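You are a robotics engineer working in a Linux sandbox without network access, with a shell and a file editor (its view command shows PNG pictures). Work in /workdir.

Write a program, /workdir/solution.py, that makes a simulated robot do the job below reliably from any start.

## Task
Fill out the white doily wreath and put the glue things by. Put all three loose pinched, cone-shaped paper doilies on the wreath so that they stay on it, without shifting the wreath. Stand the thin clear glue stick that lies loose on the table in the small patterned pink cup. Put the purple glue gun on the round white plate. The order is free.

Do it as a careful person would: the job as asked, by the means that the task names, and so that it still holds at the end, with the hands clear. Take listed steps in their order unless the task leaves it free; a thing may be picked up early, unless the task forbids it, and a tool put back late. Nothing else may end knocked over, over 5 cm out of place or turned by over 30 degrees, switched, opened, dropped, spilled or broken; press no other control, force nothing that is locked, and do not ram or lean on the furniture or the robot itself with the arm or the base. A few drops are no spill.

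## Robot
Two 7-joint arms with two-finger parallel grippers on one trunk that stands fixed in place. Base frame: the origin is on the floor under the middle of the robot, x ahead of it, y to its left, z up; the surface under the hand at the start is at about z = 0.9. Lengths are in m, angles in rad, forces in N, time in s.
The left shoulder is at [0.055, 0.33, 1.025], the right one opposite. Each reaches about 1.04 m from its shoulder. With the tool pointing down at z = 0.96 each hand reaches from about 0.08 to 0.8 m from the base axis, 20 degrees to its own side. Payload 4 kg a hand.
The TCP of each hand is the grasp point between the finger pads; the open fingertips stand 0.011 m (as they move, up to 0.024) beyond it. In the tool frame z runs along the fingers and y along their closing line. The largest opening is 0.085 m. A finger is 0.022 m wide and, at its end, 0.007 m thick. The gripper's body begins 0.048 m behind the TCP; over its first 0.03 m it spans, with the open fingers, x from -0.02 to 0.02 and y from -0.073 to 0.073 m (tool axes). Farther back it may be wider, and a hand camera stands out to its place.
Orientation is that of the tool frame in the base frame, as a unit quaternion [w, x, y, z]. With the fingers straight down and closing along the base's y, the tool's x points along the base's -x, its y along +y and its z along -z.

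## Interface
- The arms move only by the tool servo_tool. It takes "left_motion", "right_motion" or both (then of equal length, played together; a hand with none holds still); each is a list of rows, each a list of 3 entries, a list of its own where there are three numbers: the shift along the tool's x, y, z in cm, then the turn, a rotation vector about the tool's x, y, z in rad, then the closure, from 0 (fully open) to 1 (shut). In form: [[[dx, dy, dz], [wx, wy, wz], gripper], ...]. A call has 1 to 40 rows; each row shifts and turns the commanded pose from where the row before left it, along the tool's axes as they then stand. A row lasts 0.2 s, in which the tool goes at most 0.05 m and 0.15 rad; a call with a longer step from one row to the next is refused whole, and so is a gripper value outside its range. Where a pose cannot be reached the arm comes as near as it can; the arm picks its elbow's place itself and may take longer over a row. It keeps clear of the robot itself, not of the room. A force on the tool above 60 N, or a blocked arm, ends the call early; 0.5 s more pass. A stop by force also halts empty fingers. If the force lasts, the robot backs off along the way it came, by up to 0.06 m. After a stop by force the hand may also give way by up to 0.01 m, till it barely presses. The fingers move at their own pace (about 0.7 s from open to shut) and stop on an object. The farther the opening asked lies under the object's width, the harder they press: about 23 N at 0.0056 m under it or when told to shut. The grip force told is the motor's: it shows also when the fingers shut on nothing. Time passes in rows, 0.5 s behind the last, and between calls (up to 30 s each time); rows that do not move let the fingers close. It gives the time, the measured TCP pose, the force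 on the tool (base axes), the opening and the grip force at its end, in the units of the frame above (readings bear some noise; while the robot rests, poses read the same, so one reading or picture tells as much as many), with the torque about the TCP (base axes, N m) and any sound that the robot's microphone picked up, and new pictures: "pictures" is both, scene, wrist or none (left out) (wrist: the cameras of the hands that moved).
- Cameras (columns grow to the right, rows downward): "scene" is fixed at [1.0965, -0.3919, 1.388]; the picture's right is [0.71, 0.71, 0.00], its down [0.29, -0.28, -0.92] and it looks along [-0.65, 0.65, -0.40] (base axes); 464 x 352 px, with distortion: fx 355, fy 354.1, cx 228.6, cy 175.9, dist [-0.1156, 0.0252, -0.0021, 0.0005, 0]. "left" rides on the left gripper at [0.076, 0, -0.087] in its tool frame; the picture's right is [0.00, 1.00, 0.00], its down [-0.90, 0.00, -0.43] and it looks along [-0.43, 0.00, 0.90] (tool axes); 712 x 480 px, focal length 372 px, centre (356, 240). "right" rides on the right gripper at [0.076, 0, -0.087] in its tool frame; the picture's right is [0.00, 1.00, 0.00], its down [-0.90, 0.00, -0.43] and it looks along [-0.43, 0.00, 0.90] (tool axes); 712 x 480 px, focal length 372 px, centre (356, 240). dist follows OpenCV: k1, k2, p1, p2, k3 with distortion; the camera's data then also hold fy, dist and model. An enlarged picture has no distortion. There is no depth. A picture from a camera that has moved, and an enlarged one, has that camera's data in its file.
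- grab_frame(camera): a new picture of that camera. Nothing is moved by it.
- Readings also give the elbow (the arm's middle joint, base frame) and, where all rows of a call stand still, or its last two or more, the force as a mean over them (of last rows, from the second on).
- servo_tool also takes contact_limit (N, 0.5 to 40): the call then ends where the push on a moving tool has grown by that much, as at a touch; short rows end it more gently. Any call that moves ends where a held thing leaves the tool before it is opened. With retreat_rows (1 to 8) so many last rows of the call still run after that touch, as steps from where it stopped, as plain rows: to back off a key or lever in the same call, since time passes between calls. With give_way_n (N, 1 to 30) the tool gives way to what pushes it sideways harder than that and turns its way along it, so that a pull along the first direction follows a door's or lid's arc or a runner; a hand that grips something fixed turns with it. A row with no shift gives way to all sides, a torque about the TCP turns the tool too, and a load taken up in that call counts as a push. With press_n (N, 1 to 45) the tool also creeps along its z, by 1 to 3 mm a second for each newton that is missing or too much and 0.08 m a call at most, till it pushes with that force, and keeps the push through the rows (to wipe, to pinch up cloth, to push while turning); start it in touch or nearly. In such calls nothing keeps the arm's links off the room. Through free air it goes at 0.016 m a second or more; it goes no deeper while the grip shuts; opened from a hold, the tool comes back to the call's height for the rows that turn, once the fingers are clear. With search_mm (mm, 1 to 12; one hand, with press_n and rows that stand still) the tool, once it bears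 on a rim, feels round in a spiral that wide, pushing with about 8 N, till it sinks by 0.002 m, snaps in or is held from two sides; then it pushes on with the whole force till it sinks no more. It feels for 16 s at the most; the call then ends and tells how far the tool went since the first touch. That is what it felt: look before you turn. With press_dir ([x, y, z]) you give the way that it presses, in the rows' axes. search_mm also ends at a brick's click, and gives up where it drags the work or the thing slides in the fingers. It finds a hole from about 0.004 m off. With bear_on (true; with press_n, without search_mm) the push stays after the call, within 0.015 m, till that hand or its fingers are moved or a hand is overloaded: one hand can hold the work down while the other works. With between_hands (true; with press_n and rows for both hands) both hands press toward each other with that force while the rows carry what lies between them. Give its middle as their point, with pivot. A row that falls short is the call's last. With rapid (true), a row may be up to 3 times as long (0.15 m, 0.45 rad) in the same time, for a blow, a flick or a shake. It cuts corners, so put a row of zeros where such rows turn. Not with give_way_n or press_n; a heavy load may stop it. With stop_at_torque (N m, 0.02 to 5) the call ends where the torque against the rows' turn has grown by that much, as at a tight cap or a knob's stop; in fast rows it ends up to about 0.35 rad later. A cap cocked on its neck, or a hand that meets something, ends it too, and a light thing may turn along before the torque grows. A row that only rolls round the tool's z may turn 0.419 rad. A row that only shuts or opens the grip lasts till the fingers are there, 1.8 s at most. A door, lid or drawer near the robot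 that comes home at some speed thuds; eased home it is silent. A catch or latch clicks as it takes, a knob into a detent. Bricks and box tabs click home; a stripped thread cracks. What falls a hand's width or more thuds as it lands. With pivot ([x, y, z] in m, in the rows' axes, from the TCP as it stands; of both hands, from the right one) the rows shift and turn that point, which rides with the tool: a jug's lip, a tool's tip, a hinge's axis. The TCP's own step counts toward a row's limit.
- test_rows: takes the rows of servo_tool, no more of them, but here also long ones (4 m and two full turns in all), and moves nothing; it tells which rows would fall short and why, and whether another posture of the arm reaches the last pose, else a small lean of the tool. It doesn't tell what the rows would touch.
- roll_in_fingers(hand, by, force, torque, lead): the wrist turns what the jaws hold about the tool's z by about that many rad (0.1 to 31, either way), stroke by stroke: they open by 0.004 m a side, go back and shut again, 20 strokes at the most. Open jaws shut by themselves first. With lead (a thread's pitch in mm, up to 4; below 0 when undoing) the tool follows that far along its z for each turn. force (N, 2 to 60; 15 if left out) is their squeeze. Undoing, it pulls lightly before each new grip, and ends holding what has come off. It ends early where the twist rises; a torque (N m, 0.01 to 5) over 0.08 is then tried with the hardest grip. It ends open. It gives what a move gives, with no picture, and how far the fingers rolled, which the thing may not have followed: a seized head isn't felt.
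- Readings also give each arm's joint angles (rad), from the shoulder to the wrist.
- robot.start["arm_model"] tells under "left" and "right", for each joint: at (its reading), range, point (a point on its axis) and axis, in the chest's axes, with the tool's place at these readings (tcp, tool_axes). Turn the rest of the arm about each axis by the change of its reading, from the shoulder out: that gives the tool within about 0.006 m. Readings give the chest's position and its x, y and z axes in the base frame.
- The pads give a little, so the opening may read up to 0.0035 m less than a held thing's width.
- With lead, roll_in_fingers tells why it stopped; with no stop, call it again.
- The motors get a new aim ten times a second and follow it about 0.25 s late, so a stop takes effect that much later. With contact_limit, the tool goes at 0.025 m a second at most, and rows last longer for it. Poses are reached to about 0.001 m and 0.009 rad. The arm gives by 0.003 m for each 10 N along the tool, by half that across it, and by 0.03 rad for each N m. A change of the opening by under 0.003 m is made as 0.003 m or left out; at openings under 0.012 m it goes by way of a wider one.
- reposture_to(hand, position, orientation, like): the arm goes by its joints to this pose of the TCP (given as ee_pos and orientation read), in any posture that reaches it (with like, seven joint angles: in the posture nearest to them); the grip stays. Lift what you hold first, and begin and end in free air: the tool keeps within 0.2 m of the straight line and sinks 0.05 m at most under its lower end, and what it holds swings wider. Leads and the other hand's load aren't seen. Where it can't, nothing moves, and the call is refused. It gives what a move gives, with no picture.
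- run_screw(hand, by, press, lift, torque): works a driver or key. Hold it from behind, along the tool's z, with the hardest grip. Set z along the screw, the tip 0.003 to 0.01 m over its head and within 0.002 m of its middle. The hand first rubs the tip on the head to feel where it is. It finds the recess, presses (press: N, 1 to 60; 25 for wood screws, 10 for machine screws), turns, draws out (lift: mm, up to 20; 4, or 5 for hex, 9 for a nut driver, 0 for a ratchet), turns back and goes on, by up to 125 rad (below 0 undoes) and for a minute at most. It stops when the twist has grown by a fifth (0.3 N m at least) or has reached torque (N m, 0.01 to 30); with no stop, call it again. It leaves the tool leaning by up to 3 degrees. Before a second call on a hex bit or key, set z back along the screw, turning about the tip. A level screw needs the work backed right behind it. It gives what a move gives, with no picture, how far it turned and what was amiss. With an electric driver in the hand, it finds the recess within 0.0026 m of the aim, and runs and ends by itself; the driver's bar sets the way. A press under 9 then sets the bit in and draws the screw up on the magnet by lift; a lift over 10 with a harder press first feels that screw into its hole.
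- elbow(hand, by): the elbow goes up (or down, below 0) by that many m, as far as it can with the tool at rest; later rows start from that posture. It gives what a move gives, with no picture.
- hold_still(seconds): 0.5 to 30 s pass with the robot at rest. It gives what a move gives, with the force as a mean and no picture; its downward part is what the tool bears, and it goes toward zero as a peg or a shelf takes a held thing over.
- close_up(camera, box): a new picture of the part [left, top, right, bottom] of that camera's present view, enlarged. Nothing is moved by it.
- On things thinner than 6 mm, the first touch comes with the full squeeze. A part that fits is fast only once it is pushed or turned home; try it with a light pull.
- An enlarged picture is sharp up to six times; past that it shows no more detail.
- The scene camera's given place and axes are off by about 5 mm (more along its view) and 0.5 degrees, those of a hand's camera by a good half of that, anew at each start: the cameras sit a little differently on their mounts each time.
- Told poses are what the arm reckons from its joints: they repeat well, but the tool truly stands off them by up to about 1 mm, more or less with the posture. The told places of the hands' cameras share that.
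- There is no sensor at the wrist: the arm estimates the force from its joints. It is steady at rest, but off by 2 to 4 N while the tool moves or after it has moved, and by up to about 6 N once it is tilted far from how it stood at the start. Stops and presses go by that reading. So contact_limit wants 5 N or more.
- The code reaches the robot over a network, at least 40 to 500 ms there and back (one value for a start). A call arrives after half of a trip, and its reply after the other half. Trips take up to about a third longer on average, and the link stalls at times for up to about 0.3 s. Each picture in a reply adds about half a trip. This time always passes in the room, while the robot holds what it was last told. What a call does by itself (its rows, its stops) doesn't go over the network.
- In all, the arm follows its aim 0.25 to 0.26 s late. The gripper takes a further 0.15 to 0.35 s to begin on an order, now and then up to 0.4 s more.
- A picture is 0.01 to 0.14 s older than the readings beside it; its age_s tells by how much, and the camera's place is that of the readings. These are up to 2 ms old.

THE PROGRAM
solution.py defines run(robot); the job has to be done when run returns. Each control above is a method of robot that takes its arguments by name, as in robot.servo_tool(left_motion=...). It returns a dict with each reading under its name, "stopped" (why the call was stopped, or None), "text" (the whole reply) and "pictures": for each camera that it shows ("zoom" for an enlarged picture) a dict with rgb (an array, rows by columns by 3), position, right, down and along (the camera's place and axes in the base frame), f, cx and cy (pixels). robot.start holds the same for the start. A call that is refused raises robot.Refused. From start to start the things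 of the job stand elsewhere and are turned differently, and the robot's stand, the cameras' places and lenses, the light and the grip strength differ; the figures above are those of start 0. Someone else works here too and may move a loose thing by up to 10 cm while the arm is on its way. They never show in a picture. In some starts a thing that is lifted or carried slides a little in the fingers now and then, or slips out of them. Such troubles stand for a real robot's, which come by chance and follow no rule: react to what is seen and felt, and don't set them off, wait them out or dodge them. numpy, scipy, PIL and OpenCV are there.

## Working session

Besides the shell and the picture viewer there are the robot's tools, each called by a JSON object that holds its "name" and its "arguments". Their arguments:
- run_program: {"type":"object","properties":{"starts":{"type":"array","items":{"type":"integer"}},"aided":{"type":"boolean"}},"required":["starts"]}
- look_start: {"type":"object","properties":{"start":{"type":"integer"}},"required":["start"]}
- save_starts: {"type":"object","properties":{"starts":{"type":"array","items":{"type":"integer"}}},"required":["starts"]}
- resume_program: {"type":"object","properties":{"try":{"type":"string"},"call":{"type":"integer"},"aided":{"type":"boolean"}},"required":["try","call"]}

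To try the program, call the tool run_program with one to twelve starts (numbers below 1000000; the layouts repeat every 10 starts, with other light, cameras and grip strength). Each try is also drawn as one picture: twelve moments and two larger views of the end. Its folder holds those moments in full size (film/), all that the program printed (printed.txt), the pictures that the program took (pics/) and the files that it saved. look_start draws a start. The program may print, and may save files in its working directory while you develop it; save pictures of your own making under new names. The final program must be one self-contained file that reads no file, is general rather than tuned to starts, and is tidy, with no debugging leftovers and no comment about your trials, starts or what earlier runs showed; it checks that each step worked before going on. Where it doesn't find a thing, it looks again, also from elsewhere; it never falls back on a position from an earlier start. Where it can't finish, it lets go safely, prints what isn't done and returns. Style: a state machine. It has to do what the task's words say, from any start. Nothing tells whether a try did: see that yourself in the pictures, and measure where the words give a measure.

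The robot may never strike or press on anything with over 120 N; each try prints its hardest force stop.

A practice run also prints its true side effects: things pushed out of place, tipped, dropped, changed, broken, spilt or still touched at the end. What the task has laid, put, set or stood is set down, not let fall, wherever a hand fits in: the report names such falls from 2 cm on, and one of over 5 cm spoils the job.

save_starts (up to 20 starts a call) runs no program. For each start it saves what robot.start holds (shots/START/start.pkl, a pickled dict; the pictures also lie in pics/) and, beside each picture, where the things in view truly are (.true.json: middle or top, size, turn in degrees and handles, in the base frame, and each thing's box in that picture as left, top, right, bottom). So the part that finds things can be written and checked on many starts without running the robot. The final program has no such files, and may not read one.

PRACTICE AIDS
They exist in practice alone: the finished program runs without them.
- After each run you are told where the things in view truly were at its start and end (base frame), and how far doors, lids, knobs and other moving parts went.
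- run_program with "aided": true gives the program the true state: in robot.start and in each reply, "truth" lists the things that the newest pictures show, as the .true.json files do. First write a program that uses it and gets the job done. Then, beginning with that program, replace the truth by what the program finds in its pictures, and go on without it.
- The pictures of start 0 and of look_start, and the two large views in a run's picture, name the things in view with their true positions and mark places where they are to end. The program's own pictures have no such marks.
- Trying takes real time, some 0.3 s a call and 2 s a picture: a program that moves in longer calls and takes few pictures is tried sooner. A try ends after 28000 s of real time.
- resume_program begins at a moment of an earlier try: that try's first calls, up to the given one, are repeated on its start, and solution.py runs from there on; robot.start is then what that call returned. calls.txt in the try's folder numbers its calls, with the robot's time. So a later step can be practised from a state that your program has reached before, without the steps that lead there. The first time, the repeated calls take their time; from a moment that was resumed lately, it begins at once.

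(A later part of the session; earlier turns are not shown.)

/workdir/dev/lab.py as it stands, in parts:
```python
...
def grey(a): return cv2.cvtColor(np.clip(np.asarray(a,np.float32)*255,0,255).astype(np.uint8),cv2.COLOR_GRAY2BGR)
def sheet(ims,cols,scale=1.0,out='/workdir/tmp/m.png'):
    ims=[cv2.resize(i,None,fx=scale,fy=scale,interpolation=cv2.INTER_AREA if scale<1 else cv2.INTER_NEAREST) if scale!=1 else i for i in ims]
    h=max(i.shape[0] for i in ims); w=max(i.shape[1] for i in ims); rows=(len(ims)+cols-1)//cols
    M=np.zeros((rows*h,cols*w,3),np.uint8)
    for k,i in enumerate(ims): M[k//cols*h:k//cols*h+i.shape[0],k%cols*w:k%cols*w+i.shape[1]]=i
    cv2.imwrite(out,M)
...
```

{"name": "run_program", "arguments": {"starts": [23,24,25,26,27,28,29,30,31,32]}}

```text
start 23: the program ran to its end; ended at 394 s after 137 calls; force stops 0; side effects: none; picture: runs/015_start23/film.png
truly, at the start (base frame, m): pinched doily middle [0.633, 0.098, 0.919], its own corners [[0.605, 0.074, 0.962], [0.608, 0.142, 0.921], [0.619, 0.152, 0.906], [0.598, 0.072, 0.954]], 33% lying open; doily wreath middle [0.643, 0.391, 0.958], turned 0.0 degrees; pinched doily middle [0.6, -0.005, 0.922], its own corners [[0.566, 0.044, 0.932], [0.584, -0.05, 0.942], [0.584, -0.058, 0.929], [0.57, 0.041, 0.942]], 24% lying open; pinched doily middle [0.758, 0.098, 0.917], its own corners [[0.787, 0.071, 0.951], [0.717, 0.065, 0.906], [0.706, 0.076, 0.913], [0.799, 0.07, 0.942]], 32% lying open; glue stick middle [0.244, 0.176, 0.903], turned 100.0 degrees; candle cup top [0.248, 0.084, 0.904], turned -173.0 degrees; hot glue gun middle [0.278, 0.378, 0.92], turned -40.0 degrees; side plate middle [0.43, 0.11, 0.91], turned 0.0 degrees; glue stick in the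 gun middle [0.275, 0.38, 0.969], slid to 0.0 (shut 0.0, open 0.036); small cup middle [0.248, 0.084, 0.935], turned -173.0 degrees; bare foam ring middle [0.35, -0.19, 0.913], turned 0.0 degrees
truly, at the end (base frame, m): pinched doily middle [0.653, 0.523, 1.002], its own corners [[0.644, 0.469, 1.017], [0.616, 0.545, 1.03], [0.62, 0.566, 1.023], [0.635, 0.472, 1.011]], 38% lying open; doily wreath middle [0.643, 0.391, 0.958], turned 0.0 degrees; pinched doily middle [0.532, 0.471, 1.01], its own corners [[0.505, 0.518, 1.039], [0.518, 0.423, 1.024], [0.514, 0.419, 1.01], [0.512, 0.512, 1.047]], 27% lying open; pinched doily middle [0.552, 0.307, 1.01], its own corners [[0.542, 0.262, 1.029], [0.502, 0.324, 1.0], [0.504, 0.336, 1.01], [0.549, 0.254, 1.019]], 26% lying open; glue stick middle [0.25, 0.081, 0.955], turned -126.0 degrees; candle cup top [0.248, 0.084, 0.904], turned -173.0 degrees; hot glue gun middle [0.43, 0.109, 0.926], turned -40.0 degrees; side plate middle [0.43, 0.11, 0.91], turned 0.0 degrees; glue stick in the gun middle [0.428, 0.111, 0.975], slid to 0.0 (shut 0.0, open 0.036); glue drip tile middle [0.385, -0.48, 0.903], turned 0.0 degrees; spare ribbon middle [0.405, -0.38, 0.9], its own corners [[0.584, -0.404, 0.9], [0.585, -0.366, 0.9], [0.226, -0.356, 0.9], [0.225, -0.394, 0.9]], 100% lying open; coral ribbon spool middle [0.255, -0.485, 0.913], turned 30.0 degrees; glue gun trigger middle [0.425, 0.113, 0.931], slid to -0.0 (shut 0.0, open 0.008); jar of pearl beads middle [0.46, -0.6, 0.935], turned 0.0 degrees; turquoise ribbon spool middle [0.255, -0.6, 0.921], turned 30.0 degrees; wooden craft stick middle [0.54, -0.45, 0.901], turned -2.0 degrees
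truly, parts that move: glue stick in the gun slides from 0 (shut) to 36 (open) mm: 0 at the start, 0 to 0 on the way, 0 at the end; glue gun trigger slides from 0 (shut) to 8 (open) mm: -0 at the start, -0 to -0 on the way, -0 at the end
All done.

start 24: the program ran to its end; ended at 373 s after 141 calls; force stops 0; side effects: none; picture: runs/015_start24/film.png
truly, at the start (base frame, m): pinched doily middle [0.583, 0.098, 0.919], its own corners [[0.555, 0.074, 0.962], [0.558, 0.142, 0.921], [0.569, 0.152, 0.906], [0.548, 0.072, 0.954]], 33% lying open; doily wreath middle [0.593, 0.391, 0.958], turned 0.0 degrees; pinched doily middle [0.55, -0.005, 0.922], its own corners [[0.516, 0.044, 0.932], [0.534, -0.05, 0.942], [0.534, -0.058, 0.929], [0.52, 0.041, 0.942]], 24% lying open; pinched doily middle [0.708, 0.098, 0.917], its own corners [[0.737, 0.071, 0.951], [0.667, 0.065, 0.906], [0.656, 0.076, 0.913], [0.749, 0.07, 0.942]], 32% lying open; glue stick middle [0.194, 0.176, 0.903], turned 100.0 degrees; candle cup top [0.21, 0.056, 0.904], turned 131.0 degrees; hot glue gun middle [0.228, 0.378, 0.92], turned -40.0 degrees; side plate middle [0.38, 0.11, 0.91], turned 0.0 degrees; glue stick in the gun middle [0.225, 0.38, 0.969], slid to 0.0 (shut 0.0, open 0.036); glue gun trigger middle [0.223, 0.382, 0.925], slid to -0.0 (shut 0.0, open 0.008); bare foam ring middle [0.3, -0.19, 0.913], turned 0.0 degrees; small cup middle [0.21, 0.056, 0.935], turned 131.0 degrees
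truly, at the end (base frame, m): pinched doily middle [0.483, 0.472, 1.015], its own corners [[0.456, 0.443, 1.055], [0.466, 0.518, 1.028], [0.477, 0.529, 1.014], [0.448, 0.444, 1.047]], 36% lying open; doily wreath middle [0.593, 0.391, 0.958], turned 0.0 degrees; pinched doily middle [0.604, 0.536, 1.007], its own corners [[0.596, 0.587, 1.039], [0.58, 0.494, 1.024], [0.573, 0.491, 1.01], [0.602, 0.58, 1.046]], 29% lying open; pinched doily middle [0.476, 0.286, 0.997], its own corners [[0.505, 0.252, 1.026], [0.426, 0.268, 1.001], [0.42, 0.282, 1.008], [0.512, 0.247, 1.015]], 35% lying open; glue stick middle [0.21, 0.053, 0.955], turned 4.0 degrees; hot glue gun middle [0.384, 0.108, 0.926], turned -39.0 degrees; side plate middle [0.38, 0.11, 0.91], turned 0.0 degrees; spare ribbon middle [0.355, -0.38, 0.9], its own corners [[0.534, -0.404, 0.9], [0.535, -0.366, 0.9], [0.176, -0.356, 0.9], [0.175, -0.394, 0.9]], 100% lying open; glue drip tile middle [0.335, -0.48, 0.903], turned 0.0 degrees; glue stick in the gun middle [0.381, 0.11, 0.975], slid to 0.0 (shut 0.0, open 0.036); jar of pearl beads middle [0.41, -0.6, 0.935], turned 0.0 degrees; wooden craft stick middle [0.49, -0.45, 0.901], turned -2.0 degrees; wooden craft stick middle [0.49, -0.477, 0.901], turned 0.0 degrees; coral ribbon spool middle [0.205, -0.485, 0.913], turned 30.0 degrees; wooden craft stick middle [0.49, -0.504, 0.901], turned 2.0 degrees; glue gun trigger middle [0.379, 0.112, 0.931], slid to -0.0 (shut 0.0, open 0.008)
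truly, parts that move: glue stick in the gun slides from 0 (shut) to 36 (open) mm: 0 at the start, 0 to 0 on the way, 0 at the end; glue gun trigger slides from 0 (shut) to 8 (open) mm: -0 at the start, -0 to -0 on the way, -0 at the end
All done.

start 25: the program ran to its end; ended at 503 s after 170 calls; force stops 0; side effects: none; picture: runs/015_start25/film.png
truly, at the start (base frame, m): pinched doily middle [0.683, 0.148, 0.919], its own corners [[0.655, 0.124, 0.962], [0.658, 0.192, 0.921], [0.669, 0.202, 0.906], [0.648, 0.122, 0.954]], 33% lying open; doily wreath middle [0.693, 0.441, 0.958], turned 0.0 degrees; pinched doily middle [0.65, 0.045, 0.922], its own corners [[0.616, 0.094, 0.932], [0.634, 0.0, 0.942], [0.634, -0.008, 0.929], [0.62, 0.091, 0.942]], 24% lying open; pinched doily middle [0.808, 0.148, 0.917], its own corners [[0.837, 0.121, 0.951], [0.767, 0.115, 0.906], [0.756, 0.126, 0.913], [0.849, 0.12, 0.942]], 32% lying open; glue stick middle [0.294, 0.226, 0.903], turned 100.0 degrees; candle cup top [0.312, 0.089, 0.904], turned -159.0 degrees; hot glue gun middle [0.328, 0.428, 0.92], turned -40.0 degrees; side plate middle [0.48, 0.16, 0.91], turned 0.0 degrees; glue stick in the gun middle [0.325, 0.43, 0.969], slid to 0.0 (shut 0.0, open 0.036); small cup middle [0.312, 0.089, 0.935], turned -159.0 degrees; bare foam ring middle [0.4, -0.14, 0.913], turned 0.0 degrees
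truly, at the end (base frame, m): pinched doily middle [0.696, 0.573, 1.002], its own corners [[0.686, 0.523, 1.028], [0.66, 0.6, 1.025], [0.665, 0.62, 1.015], [0.676, 0.524, 1.02]], 39% lying open; doily wreath middle [0.693, 0.441, 0.958], turned 0.0 degrees; pinched doily middle [0.58, 0.52, 1.01], its own corners [[0.555, 0.568, 1.038], [0.567, 0.473, 1.026], [0.562, 0.468, 1.012], [0.562, 0.563, 1.046]], 27% lying open; pinched doily middle [0.582, 0.329, 0.996], its own corners [[0.612, 0.31, 1.036], [0.544, 0.292, 0.991], [0.531, 0.303, 0.994], [0.622, 0.307, 1.027]], 33% lying open; glue stick middle [0.312, 0.082, 0.955], turned 72.0 degrees; candle cup top [0.312, 0.089, 0.904], turned -159.0 degrees; hot glue gun middle [0.481, 0.161, 0.926], turned -41.0 degrees; side plate middle [0.48, 0.16, 0.91], turned 0.0 degrees; glue stick in the gun middle [0.478, 0.163, 0.975], slid to 0.0 (shut 0.0, open 0.036); coral ribbon spool middle [0.305, -0.435, 0.913], turned 30.0 degrees; glue drip tile middle [0.435, -0.43, 0.903], turned 0.0 degrees; turquoise ribbon spool middle [0.305, -0.55, 0.921], turned 30.0 degrees; spare ribbon middle [0.455, -0.33, 0.9], its own corners [[0.634, -0.354, 0.9], [0.635, -0.316, 0.9], [0.276, -0.306, 0.9], [0.275, -0.344, 0.9]], 100% lying open; jar of pearl beads middle [0.51, -0.55, 0.935], turned 0.0 degrees; wooden craft stick middle [0.59, -0.427, 0.901], turned 0.0 degrees; wooden craft stick middle [0.59, -0.4, 0.901], turned -2.0 degrees
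truly, parts that move: glue stick in the gun slides from 0 (shut) to 36 (open) mm: 0 at the start, 0 to 0 on the way, 0 at the end; glue gun trigger slides from 0 (shut) to 8 (open) mm: -0 at the start, -0 to -0 on the way, -0 at the end
turn_stick: a thing is no longer where it was seen
All done.

start 26: the program ran to its end; ended at 386 s after 143 calls; force stops 0; side effects: none; picture: runs/015_start26/film.png
truly, at the start (base frame, m): pinched doily middle [0.633, 0.048, 0.919], its own corners [[0.605, 0.024, 0.962], [0.608, 0.092, 0.921], [0.619, 0.102, 0.906], [0.598, 0.022, 0.954]], 33% lying open; doily wreath middle [0.643, 0.341, 0.958], turned 0.0 degrees; pinched doily middle [0.6, -0.055, 0.922], its own corners [[0.566, -0.006, 0.932], [0.584, -0.1, 0.942], [0.584, -0.108, 0.929], [0.57, -0.009, 0.942]], 24% lying open; pinched doily middle [0.758, 0.048, 0.917], its own corners [[0.787, 0.021, 0.951], [0.717, 0.015, 0.906], [0.706, 0.026, 0.913], [0.799, 0.02, 0.942]], 32% lying open; glue stick middle [0.244, 0.126, 0.903], turned 100.0 degrees; candle cup top [0.245, -0.056, 0.904], turned 140.0 degrees; hot glue gun middle [0.278, 0.328, 0.92], turned -40.0 degrees; side plate middle [0.43, 0.06, 0.91], turned 0.0 degrees; small cup middle [0.245, -0.056, 0.935], turned 140.0 degrees; glue stick in the gun middle [0.275, 0.33, 0.969], slid to 0.0 (shut 0.0, open 0.036); bare foam ring middle [0.35, -0.24, 0.913], turned 0.0 degrees; glue gun trigger middle [0.273, 0.332, 0.925], slid to -0.0 (shut 0.0, open 0.008)
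truly, at the end (base frame, m): pinched doily middle [0.638, 0.47, 1.003], its own corners [[0.627, 0.417, 1.021], [0.599, 0.494, 1.026], [0.604, 0.515, 1.019], [0.618, 0.42, 1.014]], 38% lying open; doily wreath middle [0.643, 0.341, 0.958], turned 0.0 degrees; pinched doily middle [0.501, 0.382, 0.993], its own corners [[0.515, 0.392, 1.051], [0.456, 0.357, 0.984], [0.451, 0.367, 0.975], [0.517, 0.381, 1.05]], 28% lying open; pinched doily middle [0.536, 0.24, 1.006], its own corners [[0.557, 0.201, 1.035], [0.486, 0.224, 0.998], [0.479, 0.238, 1.006], [0.563, 0.196, 1.025]], 31% lying open; glue stick middle [0.243, -0.06, 0.955], turned 147.0 degrees; candle cup top [0.245, -0.056, 0.904], turned 140.0 degrees; hot glue gun middle [0.432, 0.059, 0.926], turned -40.0 degrees; side plate middle [0.43, 0.06, 0.91], turned 0.0 degrees; spare ribbon middle [0.405, -0.43, 0.9], its own corners [[0.584, -0.454, 0.9], [0.585, -0.416, 0.9], [0.226, -0.406, 0.9], [0.225, -0.444, 0.9]], 100% lying open; glue stick in the gun middle [0.429, 0.061, 0.975], slid to 0.0 (shut 0.0, open 0.036); glue drip tile middle [0.385, -0.53, 0.903], turned 0.0 degrees; coral ribbon spool middle [0.255, -0.535, 0.913], turned 30.0 degrees; bare foam ring middle [0.35, -0.24, 0.913], turned 0.0 degrees; glue gun trigger middle [0.427, 0.063, 0.931], slid to -0.0 (shut 0.0, open 0.008); wooden craft stick middle [0.54, -0.5, 0.901], turned -2.0 degrees; wooden craft stick middle [0.54, -0.527, 0.901], turned 0.0 degrees
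truly, parts that move: glue stick in the gun slides from 0 (shut) to 36 (open) mm: 0 at the start, 0 to 0 on the way, 0 at the end; glue gun trigger slides from 0 (shut) to 8 (open) mm: -0 at the start, -0 to -0 on the way, -0 at the end
All done.

start 27: the program ran to its end; ended at 447 s after 144 calls; force stops 0; side effects: none; picture: runs/015_start27/film.png
truly, at the start (base frame, m): pinched doily middle [0.633, 0.148, 0.919], its own corners [[0.605, 0.124, 0.962], [0.608, 0.192, 0.921], [0.619, 0.202, 0.906], [0.598, 0.122, 0.954]], 33% lying open; doily wreath middle [0.643, 0.441, 0.958], turned 0.0 degrees; pinched doily middle [0.6, 0.045, 0.922], its own corners [[0.566, 0.094, 0.932], [0.584, 0.0, 0.942], [0.584, -0.008, 0.929], [0.57, 0.091, 0.942]], 24% lying open; pinched doily middle [0.758, 0.148, 0.917], its own corners [[0.787, 0.121, 0.951], [0.717, 0.115, 0.906], [0.706, 0.126, 0.913], [0.799, 0.12, 0.942]], 32% lying open; glue stick middle [0.244, 0.226, 0.903], turned 100.0 degrees; candle cup top [0.213, 0.056, 0.904], turned -110.0 degrees; hot glue gun middle [0.278, 0.428, 0.92], turned -40.0 degrees; side plate middle [0.43, 0.16, 0.91], turned 0.0 degrees; glue stick in the gun middle [0.275, 0.43, 0.969], slid to 0.0 (shut 0.0, open 0.036); small cup middle [0.213, 0.056, 0.935], turned -110.0 degrees; bare foam ring middle [0.35, -0.14, 0.913], turned 0.0 degrees
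truly, at the end (base frame, m): pinched doily middle [0.638, 0.571, 1.003], its own corners [[0.628, 0.518, 1.024], [0.599, 0.594, 1.026], [0.603, 0.615, 1.018], [0.619, 0.52, 1.015]], 39% lying open; doily wreath middle [0.643, 0.441, 0.958], turned 0.0 degrees; pinched doily middle [0.504, 0.492, 1.001], its own corners [[0.495, 0.529, 1.049], [0.468, 0.455, 0.994], [0.465, 0.459, 0.98], [0.499, 0.519, 1.053]], 27% lying open; pinched doily middle [0.525, 0.331, 0.997], its own corners [[0.552, 0.294, 1.024], [0.472, 0.322, 1.007], [0.469, 0.34, 1.013], [0.55, 0.286, 1.013]], 36% lying open; glue stick middle [0.215, 0.053, 0.955], turned -147.0 degrees; candle cup top [0.213, 0.056, 0.904], turned -110.0 degrees; hot glue gun middle [0.434, 0.157, 0.926], turned -40.0 degrees; side plate middle [0.43, 0.16, 0.91], turned 0.0 degrees; glue stick in the gun middle [0.431, 0.159, 0.975], slid to 0.0 (shut 0.0, open 0.036); glue drip tile middle [0.385, -0.43, 0.903], turned 0.0 degrees; coral ribbon spool middle [0.255, -0.435, 0.913], turned 30.0 degrees; jar of pearl beads middle [0.46, -0.55, 0.935], turned 0.0 degrees; spare ribbon middle [0.405, -0.33, 0.9], its own corners [[0.584, -0.354, 0.9], [0.585, -0.316, 0.9], [0.226, -0.306, 0.9], [0.225, -0.344, 0.9]], 100% lying open; turquoise ribbon spool middle [0.255, -0.55, 0.921], turned 30.0 degrees; wooden craft stick middle [0.54, -0.427, 0.901], turned 0.0 degrees; wooden craft stick middle [0.54, -0.4, 0.901], turned -2.0 degrees
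truly, parts that move: glue stick in the gun slides from 0 (shut) to 36 (open) mm: 0 at the start, 0 to 0 on the way, 0 at the end; glue gun trigger slides from 0 (shut) to 8 (open) mm: -0 at the start, -0 to -0 on the way, -0 at the end
All done.

start 28: the program ran to its end; ended at 365 s after 152 calls; force stops 0; side effects: none; picture: runs/015_start28/film.png
truly, at the start (base frame, m): pinched doily middle [0.633, 0.048, 0.919], its own corners [[0.605, 0.024, 0.962], [0.608, 0.092, 0.921], [0.619, 0.102, 0.906], [0.598, 0.022, 0.954]], 33% lying open; doily wreath middle [0.643, 0.341, 0.958], turned 0.0 degrees; pinched doily middle [0.6, -0.055, 0.922], its own corners [[0.566, -0.006, 0.932], [0.584, -0.1, 0.942], [0.584, -0.108, 0.929], [0.57, -0.009, 0.942]], 24% lying open; pinched doily middle [0.758, 0.048, 0.917], its own corners [[0.787, 0.021, 0.951], [0.717, 0.015, 0.906], [0.706, 0.026, 0.913], [0.799, 0.02, 0.942]], 32% lying open; glue stick middle [0.244, 0.126, 0.903], turned 100.0 degrees; candle cup top [0.258, 0.009, 0.904], turned 60.0 degrees; hot glue gun middle [0.278, 0.328, 0.92], turned -40.0 degrees; side plate middle [0.43, 0.06, 0.91], turned 0.0 degrees; glue stick in the gun middle [0.275, 0.33, 0.969], slid to 0.0 (shut 0.0, open 0.036); small cup middle [0.258, 0.009, 0.935], turned 60.0 degrees; bare foam ring middle [0.35, -0.24, 0.913], turned 0.0 degrees
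truly, at the end (base frame, m): pinched doily middle [0.644, 0.472, 1.003], its own corners [[0.634, 0.418, 1.019], [0.606, 0.494, 1.028], [0.61, 0.515, 1.021], [0.625, 0.42, 1.011]], 38% lying open; doily wreath middle [0.643, 0.341, 0.958], turned 0.0 degrees; pinched doily middle [0.527, 0.42, 1.01], its own corners [[0.506, 0.473, 1.033], [0.512, 0.376, 1.033], [0.506, 0.369, 1.02], [0.514, 0.468, 1.041]], 27% lying open; pinched doily middle [0.55, 0.236, 1.006], its own corners [[0.56, 0.193, 1.034], [0.499, 0.229, 0.992], [0.494, 0.243, 1.0], [0.57, 0.187, 1.025]], 29% lying open; glue stick middle [0.258, 0.005, 0.955], turned 63.0 degrees; candle cup top [0.258, 0.009, 0.904], turned 60.0 degrees; hot glue gun middle [0.434, 0.063, 0.926], turned -46.0 degrees; side plate middle [0.43, 0.06, 0.91], turned 0.0 degrees; spare ribbon middle [0.405, -0.43, 0.9], its own corners [[0.584, -0.454, 0.9], [0.585, -0.416, 0.9], [0.226, -0.406, 0.9], [0.225, -0.444, 0.9]], 100% lying open; glue stick in the gun middle [0.431, 0.065, 0.975], slid to 0.0 (shut 0.0, open 0.036); glue drip tile middle [0.385, -0.53, 0.903], turned 0.0 degrees; coral ribbon spool middle [0.255, -0.535, 0.913], turned 30.0 degrees; bare foam ring middle [0.35, -0.24, 0.913], turned 0.0 degrees; glue gun trigger middle [0.429, 0.067, 0.931], slid to -0.0 (shut 0.0, open 0.008); wooden craft stick middle [0.54, -0.5, 0.901], turned -2.0 degrees; wooden craft stick middle [0.54, -0.527, 0.901], turned 0.0 degrees
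truly, parts that move: glue stick in the gun slides from 0 (shut) to 36 (open) mm: 0 at the start, 0 to 0 on the way, 0 at the end; glue gun trigger slides from 0 (shut) to 8 (open) mm: -0 at the start, -0 to -0 on the way, -0 at the end
All done.

start 29: the program ran to its end; ended at 420 s after 142 calls; force stops 0; side effects: none; picture: runs/015_start29/film.png
truly, at the start (base frame, m): pinched doily middle [0.683, 0.148, 0.919], its own corners [[0.655, 0.124, 0.962], [0.658, 0.192, 0.921], [0.669, 0.202, 0.906], [0.648, 0.122, 0.954]], 33% lying open; doily wreath middle [0.693, 0.441, 0.958], turned 0.0 degrees; pinched doily middle [0.65, 0.045, 0.922], its own corners [[0.616, 0.094, 0.932], [0.634, 0.0, 0.942], [0.634, -0.008, 0.929], [0.62, 0.091, 0.942]], 24% lying open; pinched doily middle [0.808, 0.148, 0.917], its own corners [[0.837, 0.121, 0.951], [0.767, 0.115, 0.906], [0.756, 0.126, 0.913], [0.849, 0.12, 0.942]], 32% lying open; glue stick middle [0.294, 0.226, 0.903], turned 100.0 degrees; candle cup top [0.286, 0.136, 0.904], turned 2.0 degrees; hot glue gun middle [0.328, 0.428, 0.92], turned -40.0 degrees; side plate middle [0.48, 0.16, 0.91], turned 0.0 degrees; glue stick in the gun middle [0.325, 0.43, 0.969], slid to 0.0 (shut 0.0, open 0.036); small cup middle [0.286, 0.136, 0.935], turned 2.0 degrees; bare foam ring middle [0.4, -0.14, 0.913], turned 0.0 degrees
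truly, at the end (base frame, m): pinched doily middle [0.574, 0.531, 1.006], its own corners [[0.537, 0.495, 1.03], [0.566, 0.57, 1.038], [0.581, 0.584, 1.028], [0.53, 0.502, 1.024]], 40% lying open; doily wreath middle [0.693, 0.441, 0.958], turned 0.0 degrees; pinched doily middle [0.678, 0.579, 1.013], its own corners [[0.645, 0.619, 1.043], [0.674, 0.53, 1.028], [0.67, 0.524, 1.015], [0.653, 0.616, 1.05]], 27% lying open; pinched doily middle [0.582, 0.33, 0.998], its own corners [[0.608, 0.297, 1.03], [0.531, 0.313, 1.0], [0.525, 0.329, 1.004], [0.612, 0.289, 1.019]], 35% lying open; glue stick middle [0.296, 0.13, 0.954], turned -4.0 degrees; candle cup top [0.286, 0.136, 0.904], turned 2.0 degrees; hot glue gun middle [0.48, 0.158, 0.926], turned -40.0 degrees; side plate middle [0.48, 0.16, 0.91], turned 0.0 degrees; glue stick in the gun middle [0.478, 0.16, 0.975], slid to 0.0 (shut 0.0, open 0.036); coral ribbon spool middle [0.305, -0.435, 0.913], turned 30.0 degrees; glue drip tile middle [0.435, -0.43, 0.903], turned 0.0 degrees; turquoise ribbon spool middle [0.305, -0.55, 0.921], turned 30.0 degrees; spare ribbon middle [0.455, -0.33, 0.9], its own corners [[0.634, -0.354, 0.9], [0.635, -0.316, 0.9], [0.276, -0.306, 0.9], [0.275, -0.344, 0.9]], 100% lying open; jar of pearl beads middle [0.51, -0.55, 0.935], turned 0.0 degrees; wooden craft stick middle [0.59, -0.427, 0.901], turned 0.0 degrees; wooden craft stick middle [0.59, -0.4, 0.901], turned -2.0 degrees
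truly, parts that move: glue stick in the gun slides from 0 (shut) to 36 (open) mm: 0 at the start, 0 to 0 on the way, 0 at the end; glue gun trigger slides from 0 (shut) to 8 (open) mm: -0 at the start, -0 to -0 on the way, -0 at the end
All done.

start 30: the program ran to its end; ended at 357 s after 142 calls; force stops 0; side effects: none; picture: runs/015_start30/film.png
truly, at the start (base frame, m): pinched doily middle [0.583, 0.048, 0.919], its own corners [[0.555, 0.024, 0.962], [0.558, 0.092, 0.921], [0.569, 0.102, 0.906], [0.548, 0.022, 0.954]], 33% lying open; doily wreath middle [0.593, 0.341, 0.958], turned 0.0 degrees; pinched doily middle [0.55, -0.055, 0.922], its own corners [[0.516, -0.006, 0.932], [0.534, -0.1, 0.942], [0.534, -0.108, 0.929], [0.52, -0.009, 0.942]], 24% lying open; pinched doily middle [0.708, 0.048, 0.917], its own corners [[0.737, 0.021, 0.951], [0.667, 0.015, 0.906], [0.656, 0.026, 0.913], [0.749, 0.02, 0.942]], 32% lying open; glue stick middle [0.194, 0.126, 0.903], turned 100.0 degrees; candle cup top [0.162, 0.011, 0.904], turned 5.0 degrees; hot glue gun middle [0.228, 0.328, 0.92], turned -40.0 degrees; side plate middle [0.38, 0.06, 0.91], turned 0.0 degrees; glue stick in the gun middle [0.225, 0.33, 0.969], slid to 0.0 (shut 0.0, open 0.036); bare foam ring middle [0.3, -0.24, 0.913], turned 0.0 degrees; small cup middle [0.162, 0.011, 0.935], turned 5.0 degrees
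truly, at the end (base frame, m): pinched doily middle [0.588, 0.471, 1.003], its own corners [[0.577, 0.419, 1.023], [0.549, 0.495, 1.025], [0.554, 0.516, 1.018], [0.569, 0.42, 1.014]], 38% lying open; doily wreath middle [0.593, 0.341, 0.958], turned 0.0 degrees; pinched doily middle [0.451, 0.382, 0.993], its own corners [[0.466, 0.393, 1.051], [0.405, 0.358, 0.985], [0.4, 0.368, 0.976], [0.468, 0.381, 1.049]], 28% lying open; pinched doily middle [0.473, 0.237, 0.996], its own corners [[0.492, 0.191, 1.016], [0.421, 0.239, 1.012], [0.424, 0.255, 1.02], [0.492, 0.185, 1.004]], 36% lying open; glue stick middle [0.163, 0.008, 0.955], turned -139.0 degrees; candle cup top [0.162, 0.011, 0.904], turned 5.0 degrees; hot glue gun middle [0.385, 0.062, 0.926], turned -43.0 degrees; side plate middle [0.38, 0.06, 0.91], turned 0.0 degrees; spare ribbon middle [0.355, -0.43, 0.9], its own corners [[0.534, -0.454, 0.9], [0.535, -0.416, 0.9], [0.176, -0.406, 0.9], [0.175, -0.444, 0.9]], 100% lying open; glue drip tile middle [0.335, -0.53, 0.903], turned 0.0 degrees; glue stick in the gun middle [0.382, 0.065, 0.975], slid to 0.0 (shut 0.0, open 0.036); wooden craft stick middle [0.49, -0.5, 0.901], turned -2.0 degrees; wooden craft stick middle [0.49, -0.527, 0.901], turned 0.0 degrees; bare foam ring middle [0.3, -0.24, 0.913], turned 0.0 degrees; coral ribbon spool middle [0.205, -0.535, 0.913], turned 30.0 degrees; wooden craft stick middle [0.49, -0.554, 0.901], turned 2.0 degrees
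truly, parts that move: glue stick in the gun slides from 0 (shut) to 36 (open) mm: 0 at the start, 0 to 0 on the way, 0 at the end; glue gun trigger slides from 0 (shut) to 8 (open) mm: -0 at the start, -0 to -0 on the way, -0 at the end
All done.

start 31: the program ran to its end; ended at 394 s after 158 calls; force stops 0; side effects: none; picture: runs/015_start31/film.png
truly, at the start (base frame, m): pinched doily middle [0.583, 0.048, 0.919], its own corners [[0.555, 0.024, 0.962], [0.558, 0.092, 0.921], [0.569, 0.102, 0.906], [0.548, 0.022, 0.954]], 33% lying open; doily wreath middle [0.593, 0.341, 0.958], turned 0.0 degrees; pinched doily middle [0.55, -0.055, 0.922], its own corners [[0.516, -0.006, 0.932], [0.534, -0.1, 0.942], [0.534, -0.108, 0.929], [0.52, -0.009, 0.942]], 24% lying open; pinched doily middle [0.708, 0.048, 0.917], its own corners [[0.737, 0.021, 0.951], [0.667, 0.015, 0.906], [0.656, 0.026, 0.913], [0.749, 0.02, 0.942]], 32% lying open; glue stick middle [0.194, 0.126, 0.903], turned 100.0 degrees; candle cup top [0.166, -0.062, 0.904], turned -153.0 degrees; hot glue gun middle [0.228, 0.328, 0.92], turned -40.0 degrees; side plate middle [0.384, 0.01, 0.91], turned -178.0 degrees; bare foam ring middle [0.3, -0.24, 0.913], turned 0.0 degrees; small cup middle [0.166, -0.062, 0.935], turned -153.0 degrees
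truly, at the end (base frame, m): pinched doily middle [0.582, 0.47, 1.004], its own corners [[0.572, 0.417, 1.022], [0.543, 0.493, 1.026], [0.548, 0.513, 1.02], [0.563, 0.418, 1.013]], 39% lying open; doily wreath middle [0.593, 0.341, 0.958], turned 0.0 degrees; pinched doily middle [0.451, 0.382, 0.993], its own corners [[0.465, 0.393, 1.051], [0.406, 0.357, 0.985], [0.4, 0.368, 0.975], [0.467, 0.381, 1.05]], 27% lying open; pinched doily middle [0.478, 0.236, 0.997], its own corners [[0.503, 0.205, 1.031], [0.426, 0.216, 0.996], [0.424, 0.223, 1.004], [0.517, 0.201, 1.02]], 34% lying open; glue stick middle [0.165, -0.067, 0.955], turned -157.0 degrees; candle cup top [0.166, -0.062, 0.904], turned -153.0 degrees; hot glue gun middle [0.385, 0.009, 0.926], turned -41.0 degrees; side plate middle [0.384, 0.01, 0.91], turned -178.0 degrees; spare ribbon middle [0.355, -0.43, 0.9], its own corners [[0.534, -0.454, 0.9], [0.535, -0.416, 0.9], [0.176, -0.406, 0.9], [0.175, -0.444, 0.9]], 100% lying open; glue drip tile middle [0.335, -0.53, 0.903], turned 0.0 degrees; wooden craft stick middle [0.49, -0.5, 0.901], turned -2.0 degrees; wooden craft stick middle [0.49, -0.527, 0.901], turned 0.0 degrees; bare foam ring middle [0.3, -0.24, 0.913], turned 0.0 degrees; coral ribbon spool middle [0.205, -0.535, 0.913], turned 30.0 degrees; glue stick in the gun middle [0.382, 0.012, 0.975], slid to 0.0 (shut 0.0, open 0.036); wooden craft stick middle [0.49, -0.554, 0.901], turned 2.0 degrees
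truly, parts that move: glue stick in the gun slides from 0 (shut) to 36 (open) mm: 0 at the start, 0 to 0 on the way, 0 at the end; glue gun trigger slides from 0 (shut) to 8 (open) mm: -0 at the start, -0 to -0 on the way, -0 at the end
pick_doily: the fingers shut to 0.0000 m
All done.

start 32: the program ran to its end; ended at 353 s after 140 calls; force stops 0; side effects: none; picture: runs/015_start32/film.png
truly, at the start (base frame, m): pinched doily middle [0.683, 0.098, 0.919], its own corners [[0.655, 0.074, 0.962], [0.658, 0.142, 0.921], [0.669, 0.152, 0.906], [0.648, 0.072, 0.954]], 33% lying open; doily wreath middle [0.693, 0.391, 0.958], turned 0.0 degrees; pinched doily middle [0.65, -0.005, 0.922], its own corners [[0.616, 0.044, 0.932], [0.634, -0.05, 0.942], [0.634, -0.058, 0.929], [0.62, 0.041, 0.942]], 24% lying open; pinched doily middle [0.808, 0.098, 0.917], its own corners [[0.837, 0.071, 0.951], [0.767, 0.065, 0.906], [0.756, 0.076, 0.913], [0.849, 0.07, 0.942]], 32% lying open; glue stick middle [0.294, 0.176, 0.903], turned 100.0 degrees; candle cup top [0.263, -0.004, 0.904], turned -66.0 degrees; hot glue gun middle [0.328, 0.378, 0.92], turned -40.0 degrees; side plate middle [0.48, 0.11, 0.91], turned 0.0 degrees; glue stick in the gun middle [0.325, 0.38, 0.969], slid to 0.0 (shut 0.0, open 0.036); small cup middle [0.263, -0.004, 0.935], turned -66.0 degrees; bare foam ring middle [0.4, -0.19, 0.913], turned 0.0 degrees
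truly, at the end (base frame, m): pinched doily middle [0.687, 0.52, 1.003], its own corners [[0.675, 0.467, 1.02], [0.648, 0.544, 1.027], [0.654, 0.564, 1.021], [0.666, 0.469, 1.011]], 38% lying open; doily wreath middle [0.693, 0.391, 0.958], turned 0.0 degrees; pinched doily middle [0.55, 0.432, 0.993], its own corners [[0.565, 0.443, 1.051], [0.505, 0.407, 0.985], [0.499, 0.418, 0.976], [0.566, 0.432, 1.049]], 27% lying open; pinched doily middle [0.589, 0.274, 0.999], its own corners [[0.602, 0.231, 1.029], [0.535, 0.276, 1.0], [0.535, 0.293, 1.006], [0.604, 0.224, 1.018]], 34% lying open; glue stick middle [0.262, -0.007, 0.955], turned 118.0 degrees; candle cup top [0.263, -0.004, 0.904], turned -66.0 degrees; hot glue gun middle [0.48, 0.111, 0.926], turned -41.0 degrees; side plate middle [0.48, 0.11, 0.91], turned 0.0 degrees; glue stick in the gun middle [0.478, 0.113, 0.975], slid to 0.0 (shut 0.0, open 0.036); coral ribbon spool middle [0.305, -0.485, 0.913], turned 30.0 degrees; glue drip tile middle [0.435, -0.48, 0.903], turned 0.0 degrees; spare ribbon middle [0.455, -0.38, 0.9], its own corners [[0.634, -0.404, 0.9], [0.635, -0.366, 0.9], [0.276, -0.356, 0.9], [0.275, -0.394, 0.9]], 100% lying open; turquoise ribbon spool middle [0.305, -0.6, 0.921], turned 30.0 degrees; jar of pearl beads middle [0.51, -0.6, 0.935], turned 0.0 degrees; bare foam ring middle [0.4, -0.19, 0.913], turned 0.0 degrees; wooden craft stick middle [0.59, -0.45, 0.901], turned -2.0 degrees
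truly, parts that move: glue stick in the gun slides from 0 (shut) to 36 (open) mm: 0 at the start, 0 to 0 on the way, 0 at the end; glue gun trigger slides from 0 (shut) to 8 (open) mm: -0 at the start, -0 to -0 on the way, -0 at the end
All done.
```

```bash
cd /workdir && cp solution.py tmp/solution_run015.py && md5sum solution.py && ls runs | tail -12 && ls runs/015_start23 runs/015_start23/film && for s in 23 24 25 26 27 28 29 30 31 32; do echo "== $s: $(cat runs/015_start$s/printed.txt | tr '\n' '|')"; done
```

```text
9e2c5d6129cc4fa43662082244a61062  solution.py
014_start6
014_start7
015_start23
015_start24
015_start25
015_start26
015_start27
015_start28
015_start29
015_start30
015_start31
015_start32
runs/015_start23:
calls.txt
film
film.png
pics
printed.txt
solution.py

runs/015_start23/film:
00_0s.png
01_28s.png
02_57s.png
03_79s.png
04_98s.png
05_123s.png
06_163s.png
07_198s.png
08_233s.png
09_279s.png
10_350s.png
11_394s.png
== 23: All done.|
== 24: All done.|
== 25: turn_stick: a thing is no longer where it was seen|All done.|
== 26: All done.|
== 27: All done.|
== 28: All done.|
== 29: All done.|
== 30: All done.|
== 31: pick_doily: the fingers shut to 0.0000 m|All done.|
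== 32: All done.|
```

View /workdir/runs/015_start31/film.png

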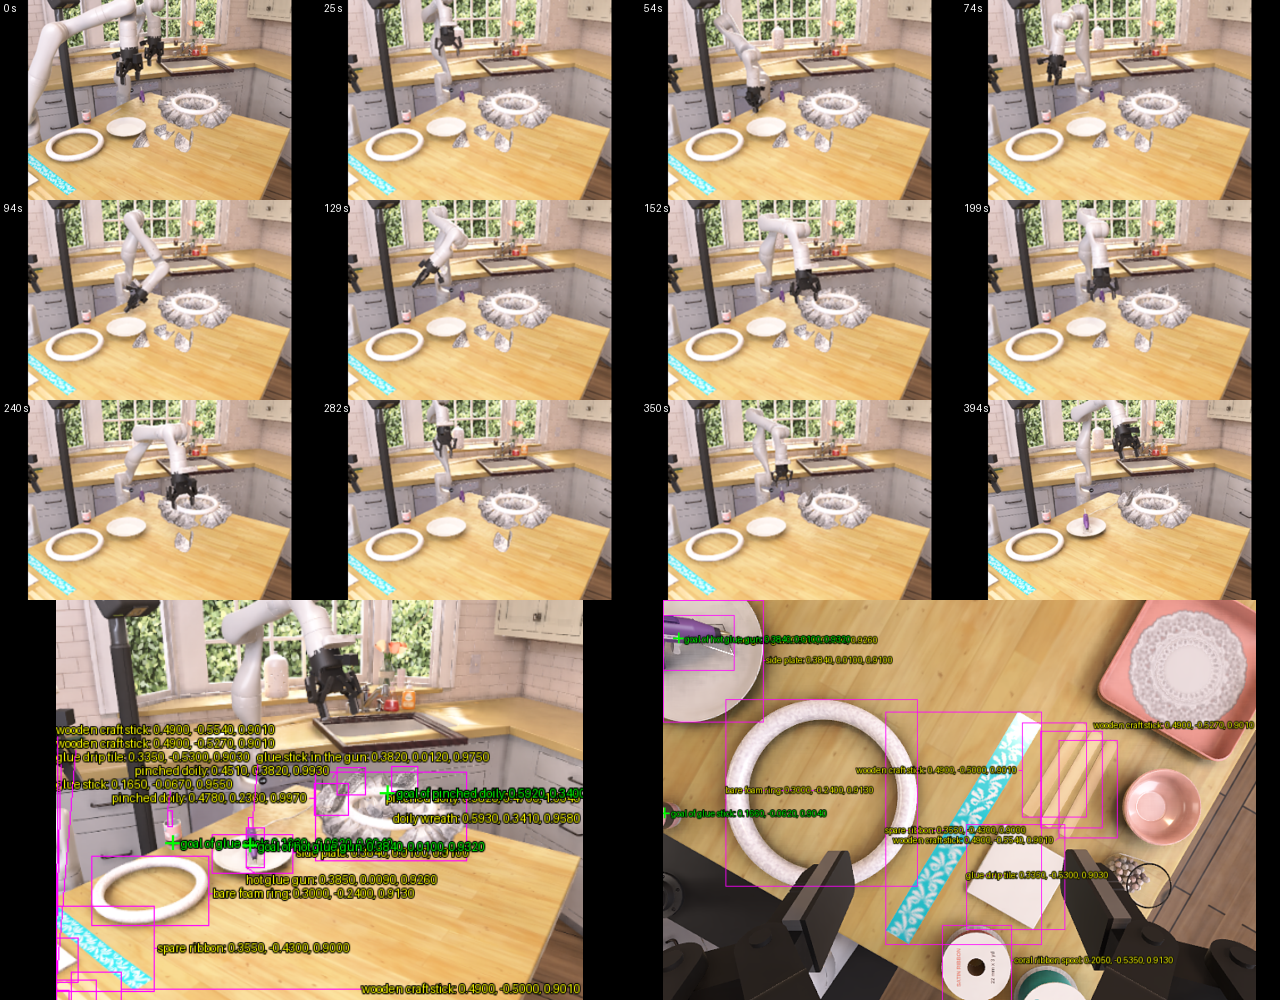

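```bash
cd /workdir && rm -f tmp/m.png && python3 - <<'E'
import cv2, glob, numpy as np
ims=[]
for s in range(23,33):
    f=sorted(glob.glob(f'runs/015_start{s}/film/*.png'))[-1]
    im=cv2.imread(f); h,w=im.shape[:2]
    im=cv2.resize(im[int(.33*h):int(.8*h), :int(.88*w)],(640,260),interpolation=cv2.INTER_CUBIC)
    cv2.putText(im,str(s),(5,22),0,.8,(0,0,255),2); ims.append(im)
cv2.imwrite('tmp/m.png',np.vstack([np.hstack(ims[i:i+2]) for i in range(0,10,2)]))
E
cat dev/drop.py dev/hooks.py dev/build.py dev/lab.py dev/brief.sh
```

```text
# fault injection: things are let go part way through their carry
_move, _travel, _run = Arm.move, Job.travel, run
_drops = {}
def _travel2(self, p, R, **k):
    if self.held and not getattr(self, '_rec', 0):
        key = self.chore
        if _drops.get(key):
            u = _drops[key].pop(0)
            if u is not None:
                def cutmove(arm, *poses, **o):
                    Arm.move = _move
                    way = between([arm.pose, *poses], 0.01, 0.05)
                    o.pop('picture', None)
                    _move(arm, *way[1:max(2, int(u * len(way)))][::-3][::-1], **o)
                    arm.grip(0.075 if key == 'gun' else 0.04); arm.link.reply = arm.link.robot.hold_still(seconds=1); arm.grip(0)
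                    print('   DROPPED', key, round(u, 2), arm.position)
                    return False
                Arm.move = cutmove
    return _travel(self, p, R, **k)
Job.travel = _travel2
CAP[:] = 1500, 14
def run(robot):
    rng = np.random.default_rng(int(robot.start['left_ee_pos'][0] * 1e4) + int(robot.start['pictures']['scene']['rgb'][::7, ::7].sum()))
    u = lambda: float(rng.uniform(0.15, 0.95))
    _drops.update(stick=[u()], doilies=[u(), None, u(), None, u()], gun=[u()])
    _run(robot)


# development wrapper: prints go to log.txt, replies are recorded for offline replay
import builtins, pickle, traceback, time as _time
_lines = []
CAP = [900, 7]
def print(*a, **k):
    _lines.append(' '.join(str(x) for x in a))
class _Rec:
    def __init__(self, robot):
        self._r, self.start, self.Refused, self.calls, self.truth = robot, robot.start, robot.Refused, [], {}
        self.calls.append(('start', {}, self._slim(robot.start)))
    def _slim(self, r):
        out = {k: v for k, v in r.items() if k != 'pictures'}
        out['pictures'] = {c: {k: v for k, v in d.items() if k != 'rgb'} for c, d in (r.get('pictures') or {}).items()}
        return out
    def __getattr__(self, name):
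        def call(**k):
            try:
                r = getattr(self._r, name)(**k)
            except self.Refused as e:
                self.calls.append((name, k, str(e))); print('   REFUSED', name, str(e)[:200]); raise
            self.calls.append((name, k, self._slim(r)))
            if r.get('stopped'): print('   call', len(self.calls) - 1, 'stopped:', r['stopped'][:110])
            return r
        return call
_log = Job.log
def _log2(self, text):
    _log(self, f"#{len(self.arm.link.robot.calls) - 1} {text}")
    if text == 'choose' and (self.arm.link.reply['t'] > CAP[0] or sum(not l.startswith(('[', ' ', 'stick ', 'cup ', 'plate ', 'gun ', 'heap', 'ring', 'lump', 'held', 'mount')) for l in _lines) > CAP[1]): raise TimeoutError('dev cap')
Job.log = _log2
def run(robot):
    rec = _Rec(robot)
    try:
        Job(rec).run()
    except Exception:
        print(traceback.format_exc())
    finally:
        open('log.txt', 'w').write('\n'.join(_lines) + '\n')
        pickle.dump(rec.calls, open('calls.pkl', 'wb'))
        for l in _lines:
            if not l.startswith(('[', ' ', 'stick ', 'cup ', 'plate ', 'gun ', 'heap', 'ring', 'lump', 'held', 'mount')): builtins.print(l[:1500])
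        builtins.print('t', rec.calls[-1][2]['t'] if isinstance(rec.calls[-1][2], dict) else '', 'cpu', round(_time.process_time()))
import glob,sys,re
s=''.join(open(f).read() for f in sorted(glob.glob('/workdir/src/*.py')))
if 'final' in sys.argv:
    s=re.sub(r'^ *if DEBUG:.*\n','',s,flags=re.M).replace('DEBUG = False\n','')
    s=re.sub(r'    def log\(self, text\):\n.*\n\n','',s)
    assert 'DEBUG' not in s
else:
    s=s.replace('DEBUG = False','DEBUG = True\nnp.set_printoptions(precision=3, suppress=True, linewidth=200)')
    s+=open('/workdir/dev/hooks.py').read()
if 'sink' in sys.argv:
    s+='''
_spots, _n, _run = wreath_spots, [0], run
def wreath_spots(relief, wreath, taken, source):
    spots = _spots(relief, wreath, taken, source); _n[0] += 1
    return wreath + (spots - wreath) * 0.55 if _n[0] == _n[1] else spots
def run(robot):
    _n.append(1 + int(robot.start['left_ee_pos'][0] * 1e4) % 3); _run(robot)
'''
if 'drop' in sys.argv: s+=open('/workdir/dev/drop.py').read()
compile(s,'solution.py','exec')
open('/workdir/solution.py','w').write(s); print(len(s.splitlines()),'lines')
"""offline helpers: exec the sources into one namespace"""
import glob, json, sys, time, os
import numpy as np, cv2
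np.set_printoptions(precision=4, suppress=True, linewidth=170)
sys.path.insert(0,'/workdir/dev')
for _f in sorted(glob.glob('/workdir/src/*.py')):
    exec(compile(open(_f).read(), _f, 'exec'))
from vis import cmap, plot3
def raw(path):
    d=json.load(open(path+'.json')); d['rgb']=cv2.imread(path+'.png')[:,:,::-1].copy(); return d
def pose_of(d):
    right,down,along=(np.array(d[k]) for k in ('right','down','along'))
    x=-0.903*down-0.43*along; z=-0.43*down+0.903*along
    u,_,v=np.linalg.svd(np.column_stack([x,right,z])); R=u@v
    return np.array(d['position'])-R@CAMERA,R
def pic(path,opening=0.085,**k):
    d=raw(path); p,R=pose_of(d); return Picture(d,p,R,opening,**k)
def pics(run,nums,opening=0.085,cam='left'):
    return [pic(f'/workdir/runs/{run}/pics/{n:03d}_{cam}',opening) for n in nums]
def bgr(p): return p.rgb[:,:,::-1].copy()
def grey(a): return cv2.cvtColor(np.clip(np.asarray(a,np.float32)*255,0,255).astype(np.uint8),cv2.COLOR_GRAY2BGR)
def sheet(ims,cols,scale=1.0,out='/workdir/tmp/m.png'):
    ims=[cv2.resize(i,None,fx=scale,fy=scale,interpolation=cv2.INTER_AREA if scale<1 else cv2.INTER_NEAREST) if scale!=1 else i for i in ims]
    h=max(i.shape[0] for i in ims); w=max(i.shape[1] for i in ims); rows=(len(ims)+cols-1)//cols
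    M=np.zeros((rows*h,cols*w,3),np.uint8)
    for k,i in enumerate(ims): M[k//cols*h:k//cols*h+i.shape[0],k%cols*w:k%cols*w+i.shape[1]]=i
    cv2.imwrite(out,M)
def classes(p):
    im=np.zeros(p.rgb.shape,np.uint8); im[p.wood]=(40,110,160); im[p.pale]=(220,220,220); im[p.pink]=(120,120,255); im[p.purple]=(200,0,160); return im
import pickle
class Run:
    def __init__(s,name):
        s.dir=f'/workdir/runs/{name}'; s.calls=pickle.load(open(s.dir+'/calls.pkl','rb'))
        s.files={}; last={}
        for k,(n,kw,r) in enumerate(s.calls):
            if isinstance(r,dict):
                if 'left_orientation' in r: last=r
                else: s.calls[k]=(n,kw,{**last,'stopped':None,**r})
        for f in glob.glob(s.dir+'/pics/*.json'):
            if f.endswith('true.json'): continue
            d=json.load(open(f)); s.files.setdefault((os.path.basename(f)[4:-5],tuple(np.round(d['position'],4))),[]).append(f[:-5])
    def file(s,k,cam='left'):
        d=s.calls[k][2]['pictures'][cam]
        c=sorted(s.files[(cam,tuple(np.round(d['position'],4)))],key=lambda f:abs(int(os.path.basename(f)[:3])-k-1))
        return c[0]
    def reply(s,k):
        r=dict(s.calls[k][2]); r['pictures']={c:dict(d,rgb=cv2.imread(s.file(k,c)+'.png')[:,:,::-1].copy()) for c,d in r['pictures'].items()}
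        return r
    def pic(s,k,cam='left'):
        r=s.reply(k)
        return Picture(r['pictures'][cam],np.array(r[cam+'_ee_pos']),from_quaternion(r[cam+'_orientation']),r[cam+'_grip_width'])
    def scan(s,*ks): return Scan([s.pic(k) for k in ks])
    def show(s,a,b,hand='left'):
        for k in range(a,b+1):
            n,kw,r=s.calls[k]
            if isinstance(r,str): print(k,n,'REFUSED',r[:80]); continue
            R=from_quaternion(r[hand+'_orientation'])
            print(k,n[:6],len(kw.get(hand+'_motion',[])),'t%.0f'%r['t'],np.round(r[hand+'_ee_pos'],4),'z',np.round(R[:,2],2),'x',np.round(R[:,0],2),'w',r[hand+'_grip_width'],'F',r[hand+'_contact_force'],list(r['pictures']),(r.get('stopped') or '')[:40], r.get('sound') or r.get('sounds') or '')
import re
def marks(r,w): return [int(re.search(r'#(\d+)',l)[1]) for l in open(r.dir+'/log.txt').read().splitlines() if '] #' in l and w in l]
def _pic(s,k,cam='left'):
    if not hasattr(s,'mount'):
        m=[l for l in open(s.dir+'/log.txt') if l.startswith('mount')]
        s.mount=np.array(m[0].split('[')[1].split(']')[0].split(),float) if m else np.zeros(3)
    r=s.reply(k)
    return Picture(r['pictures'][cam],np.array(r[cam+'_ee_pos']),from_quaternion(r[cam+'_orientation']),r[cam+'_grip_width'],s.mount*(cam=='left'))
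Run.pic=_pic
#!/bin/sh
# short log of a run
grep -vE '^(heap|ring|plate|cup|stick|gun|lump|   worth)' /workdir/runs/$1/log.txt | grep -v ' choose ' | cut -c1-${2:-190}
```

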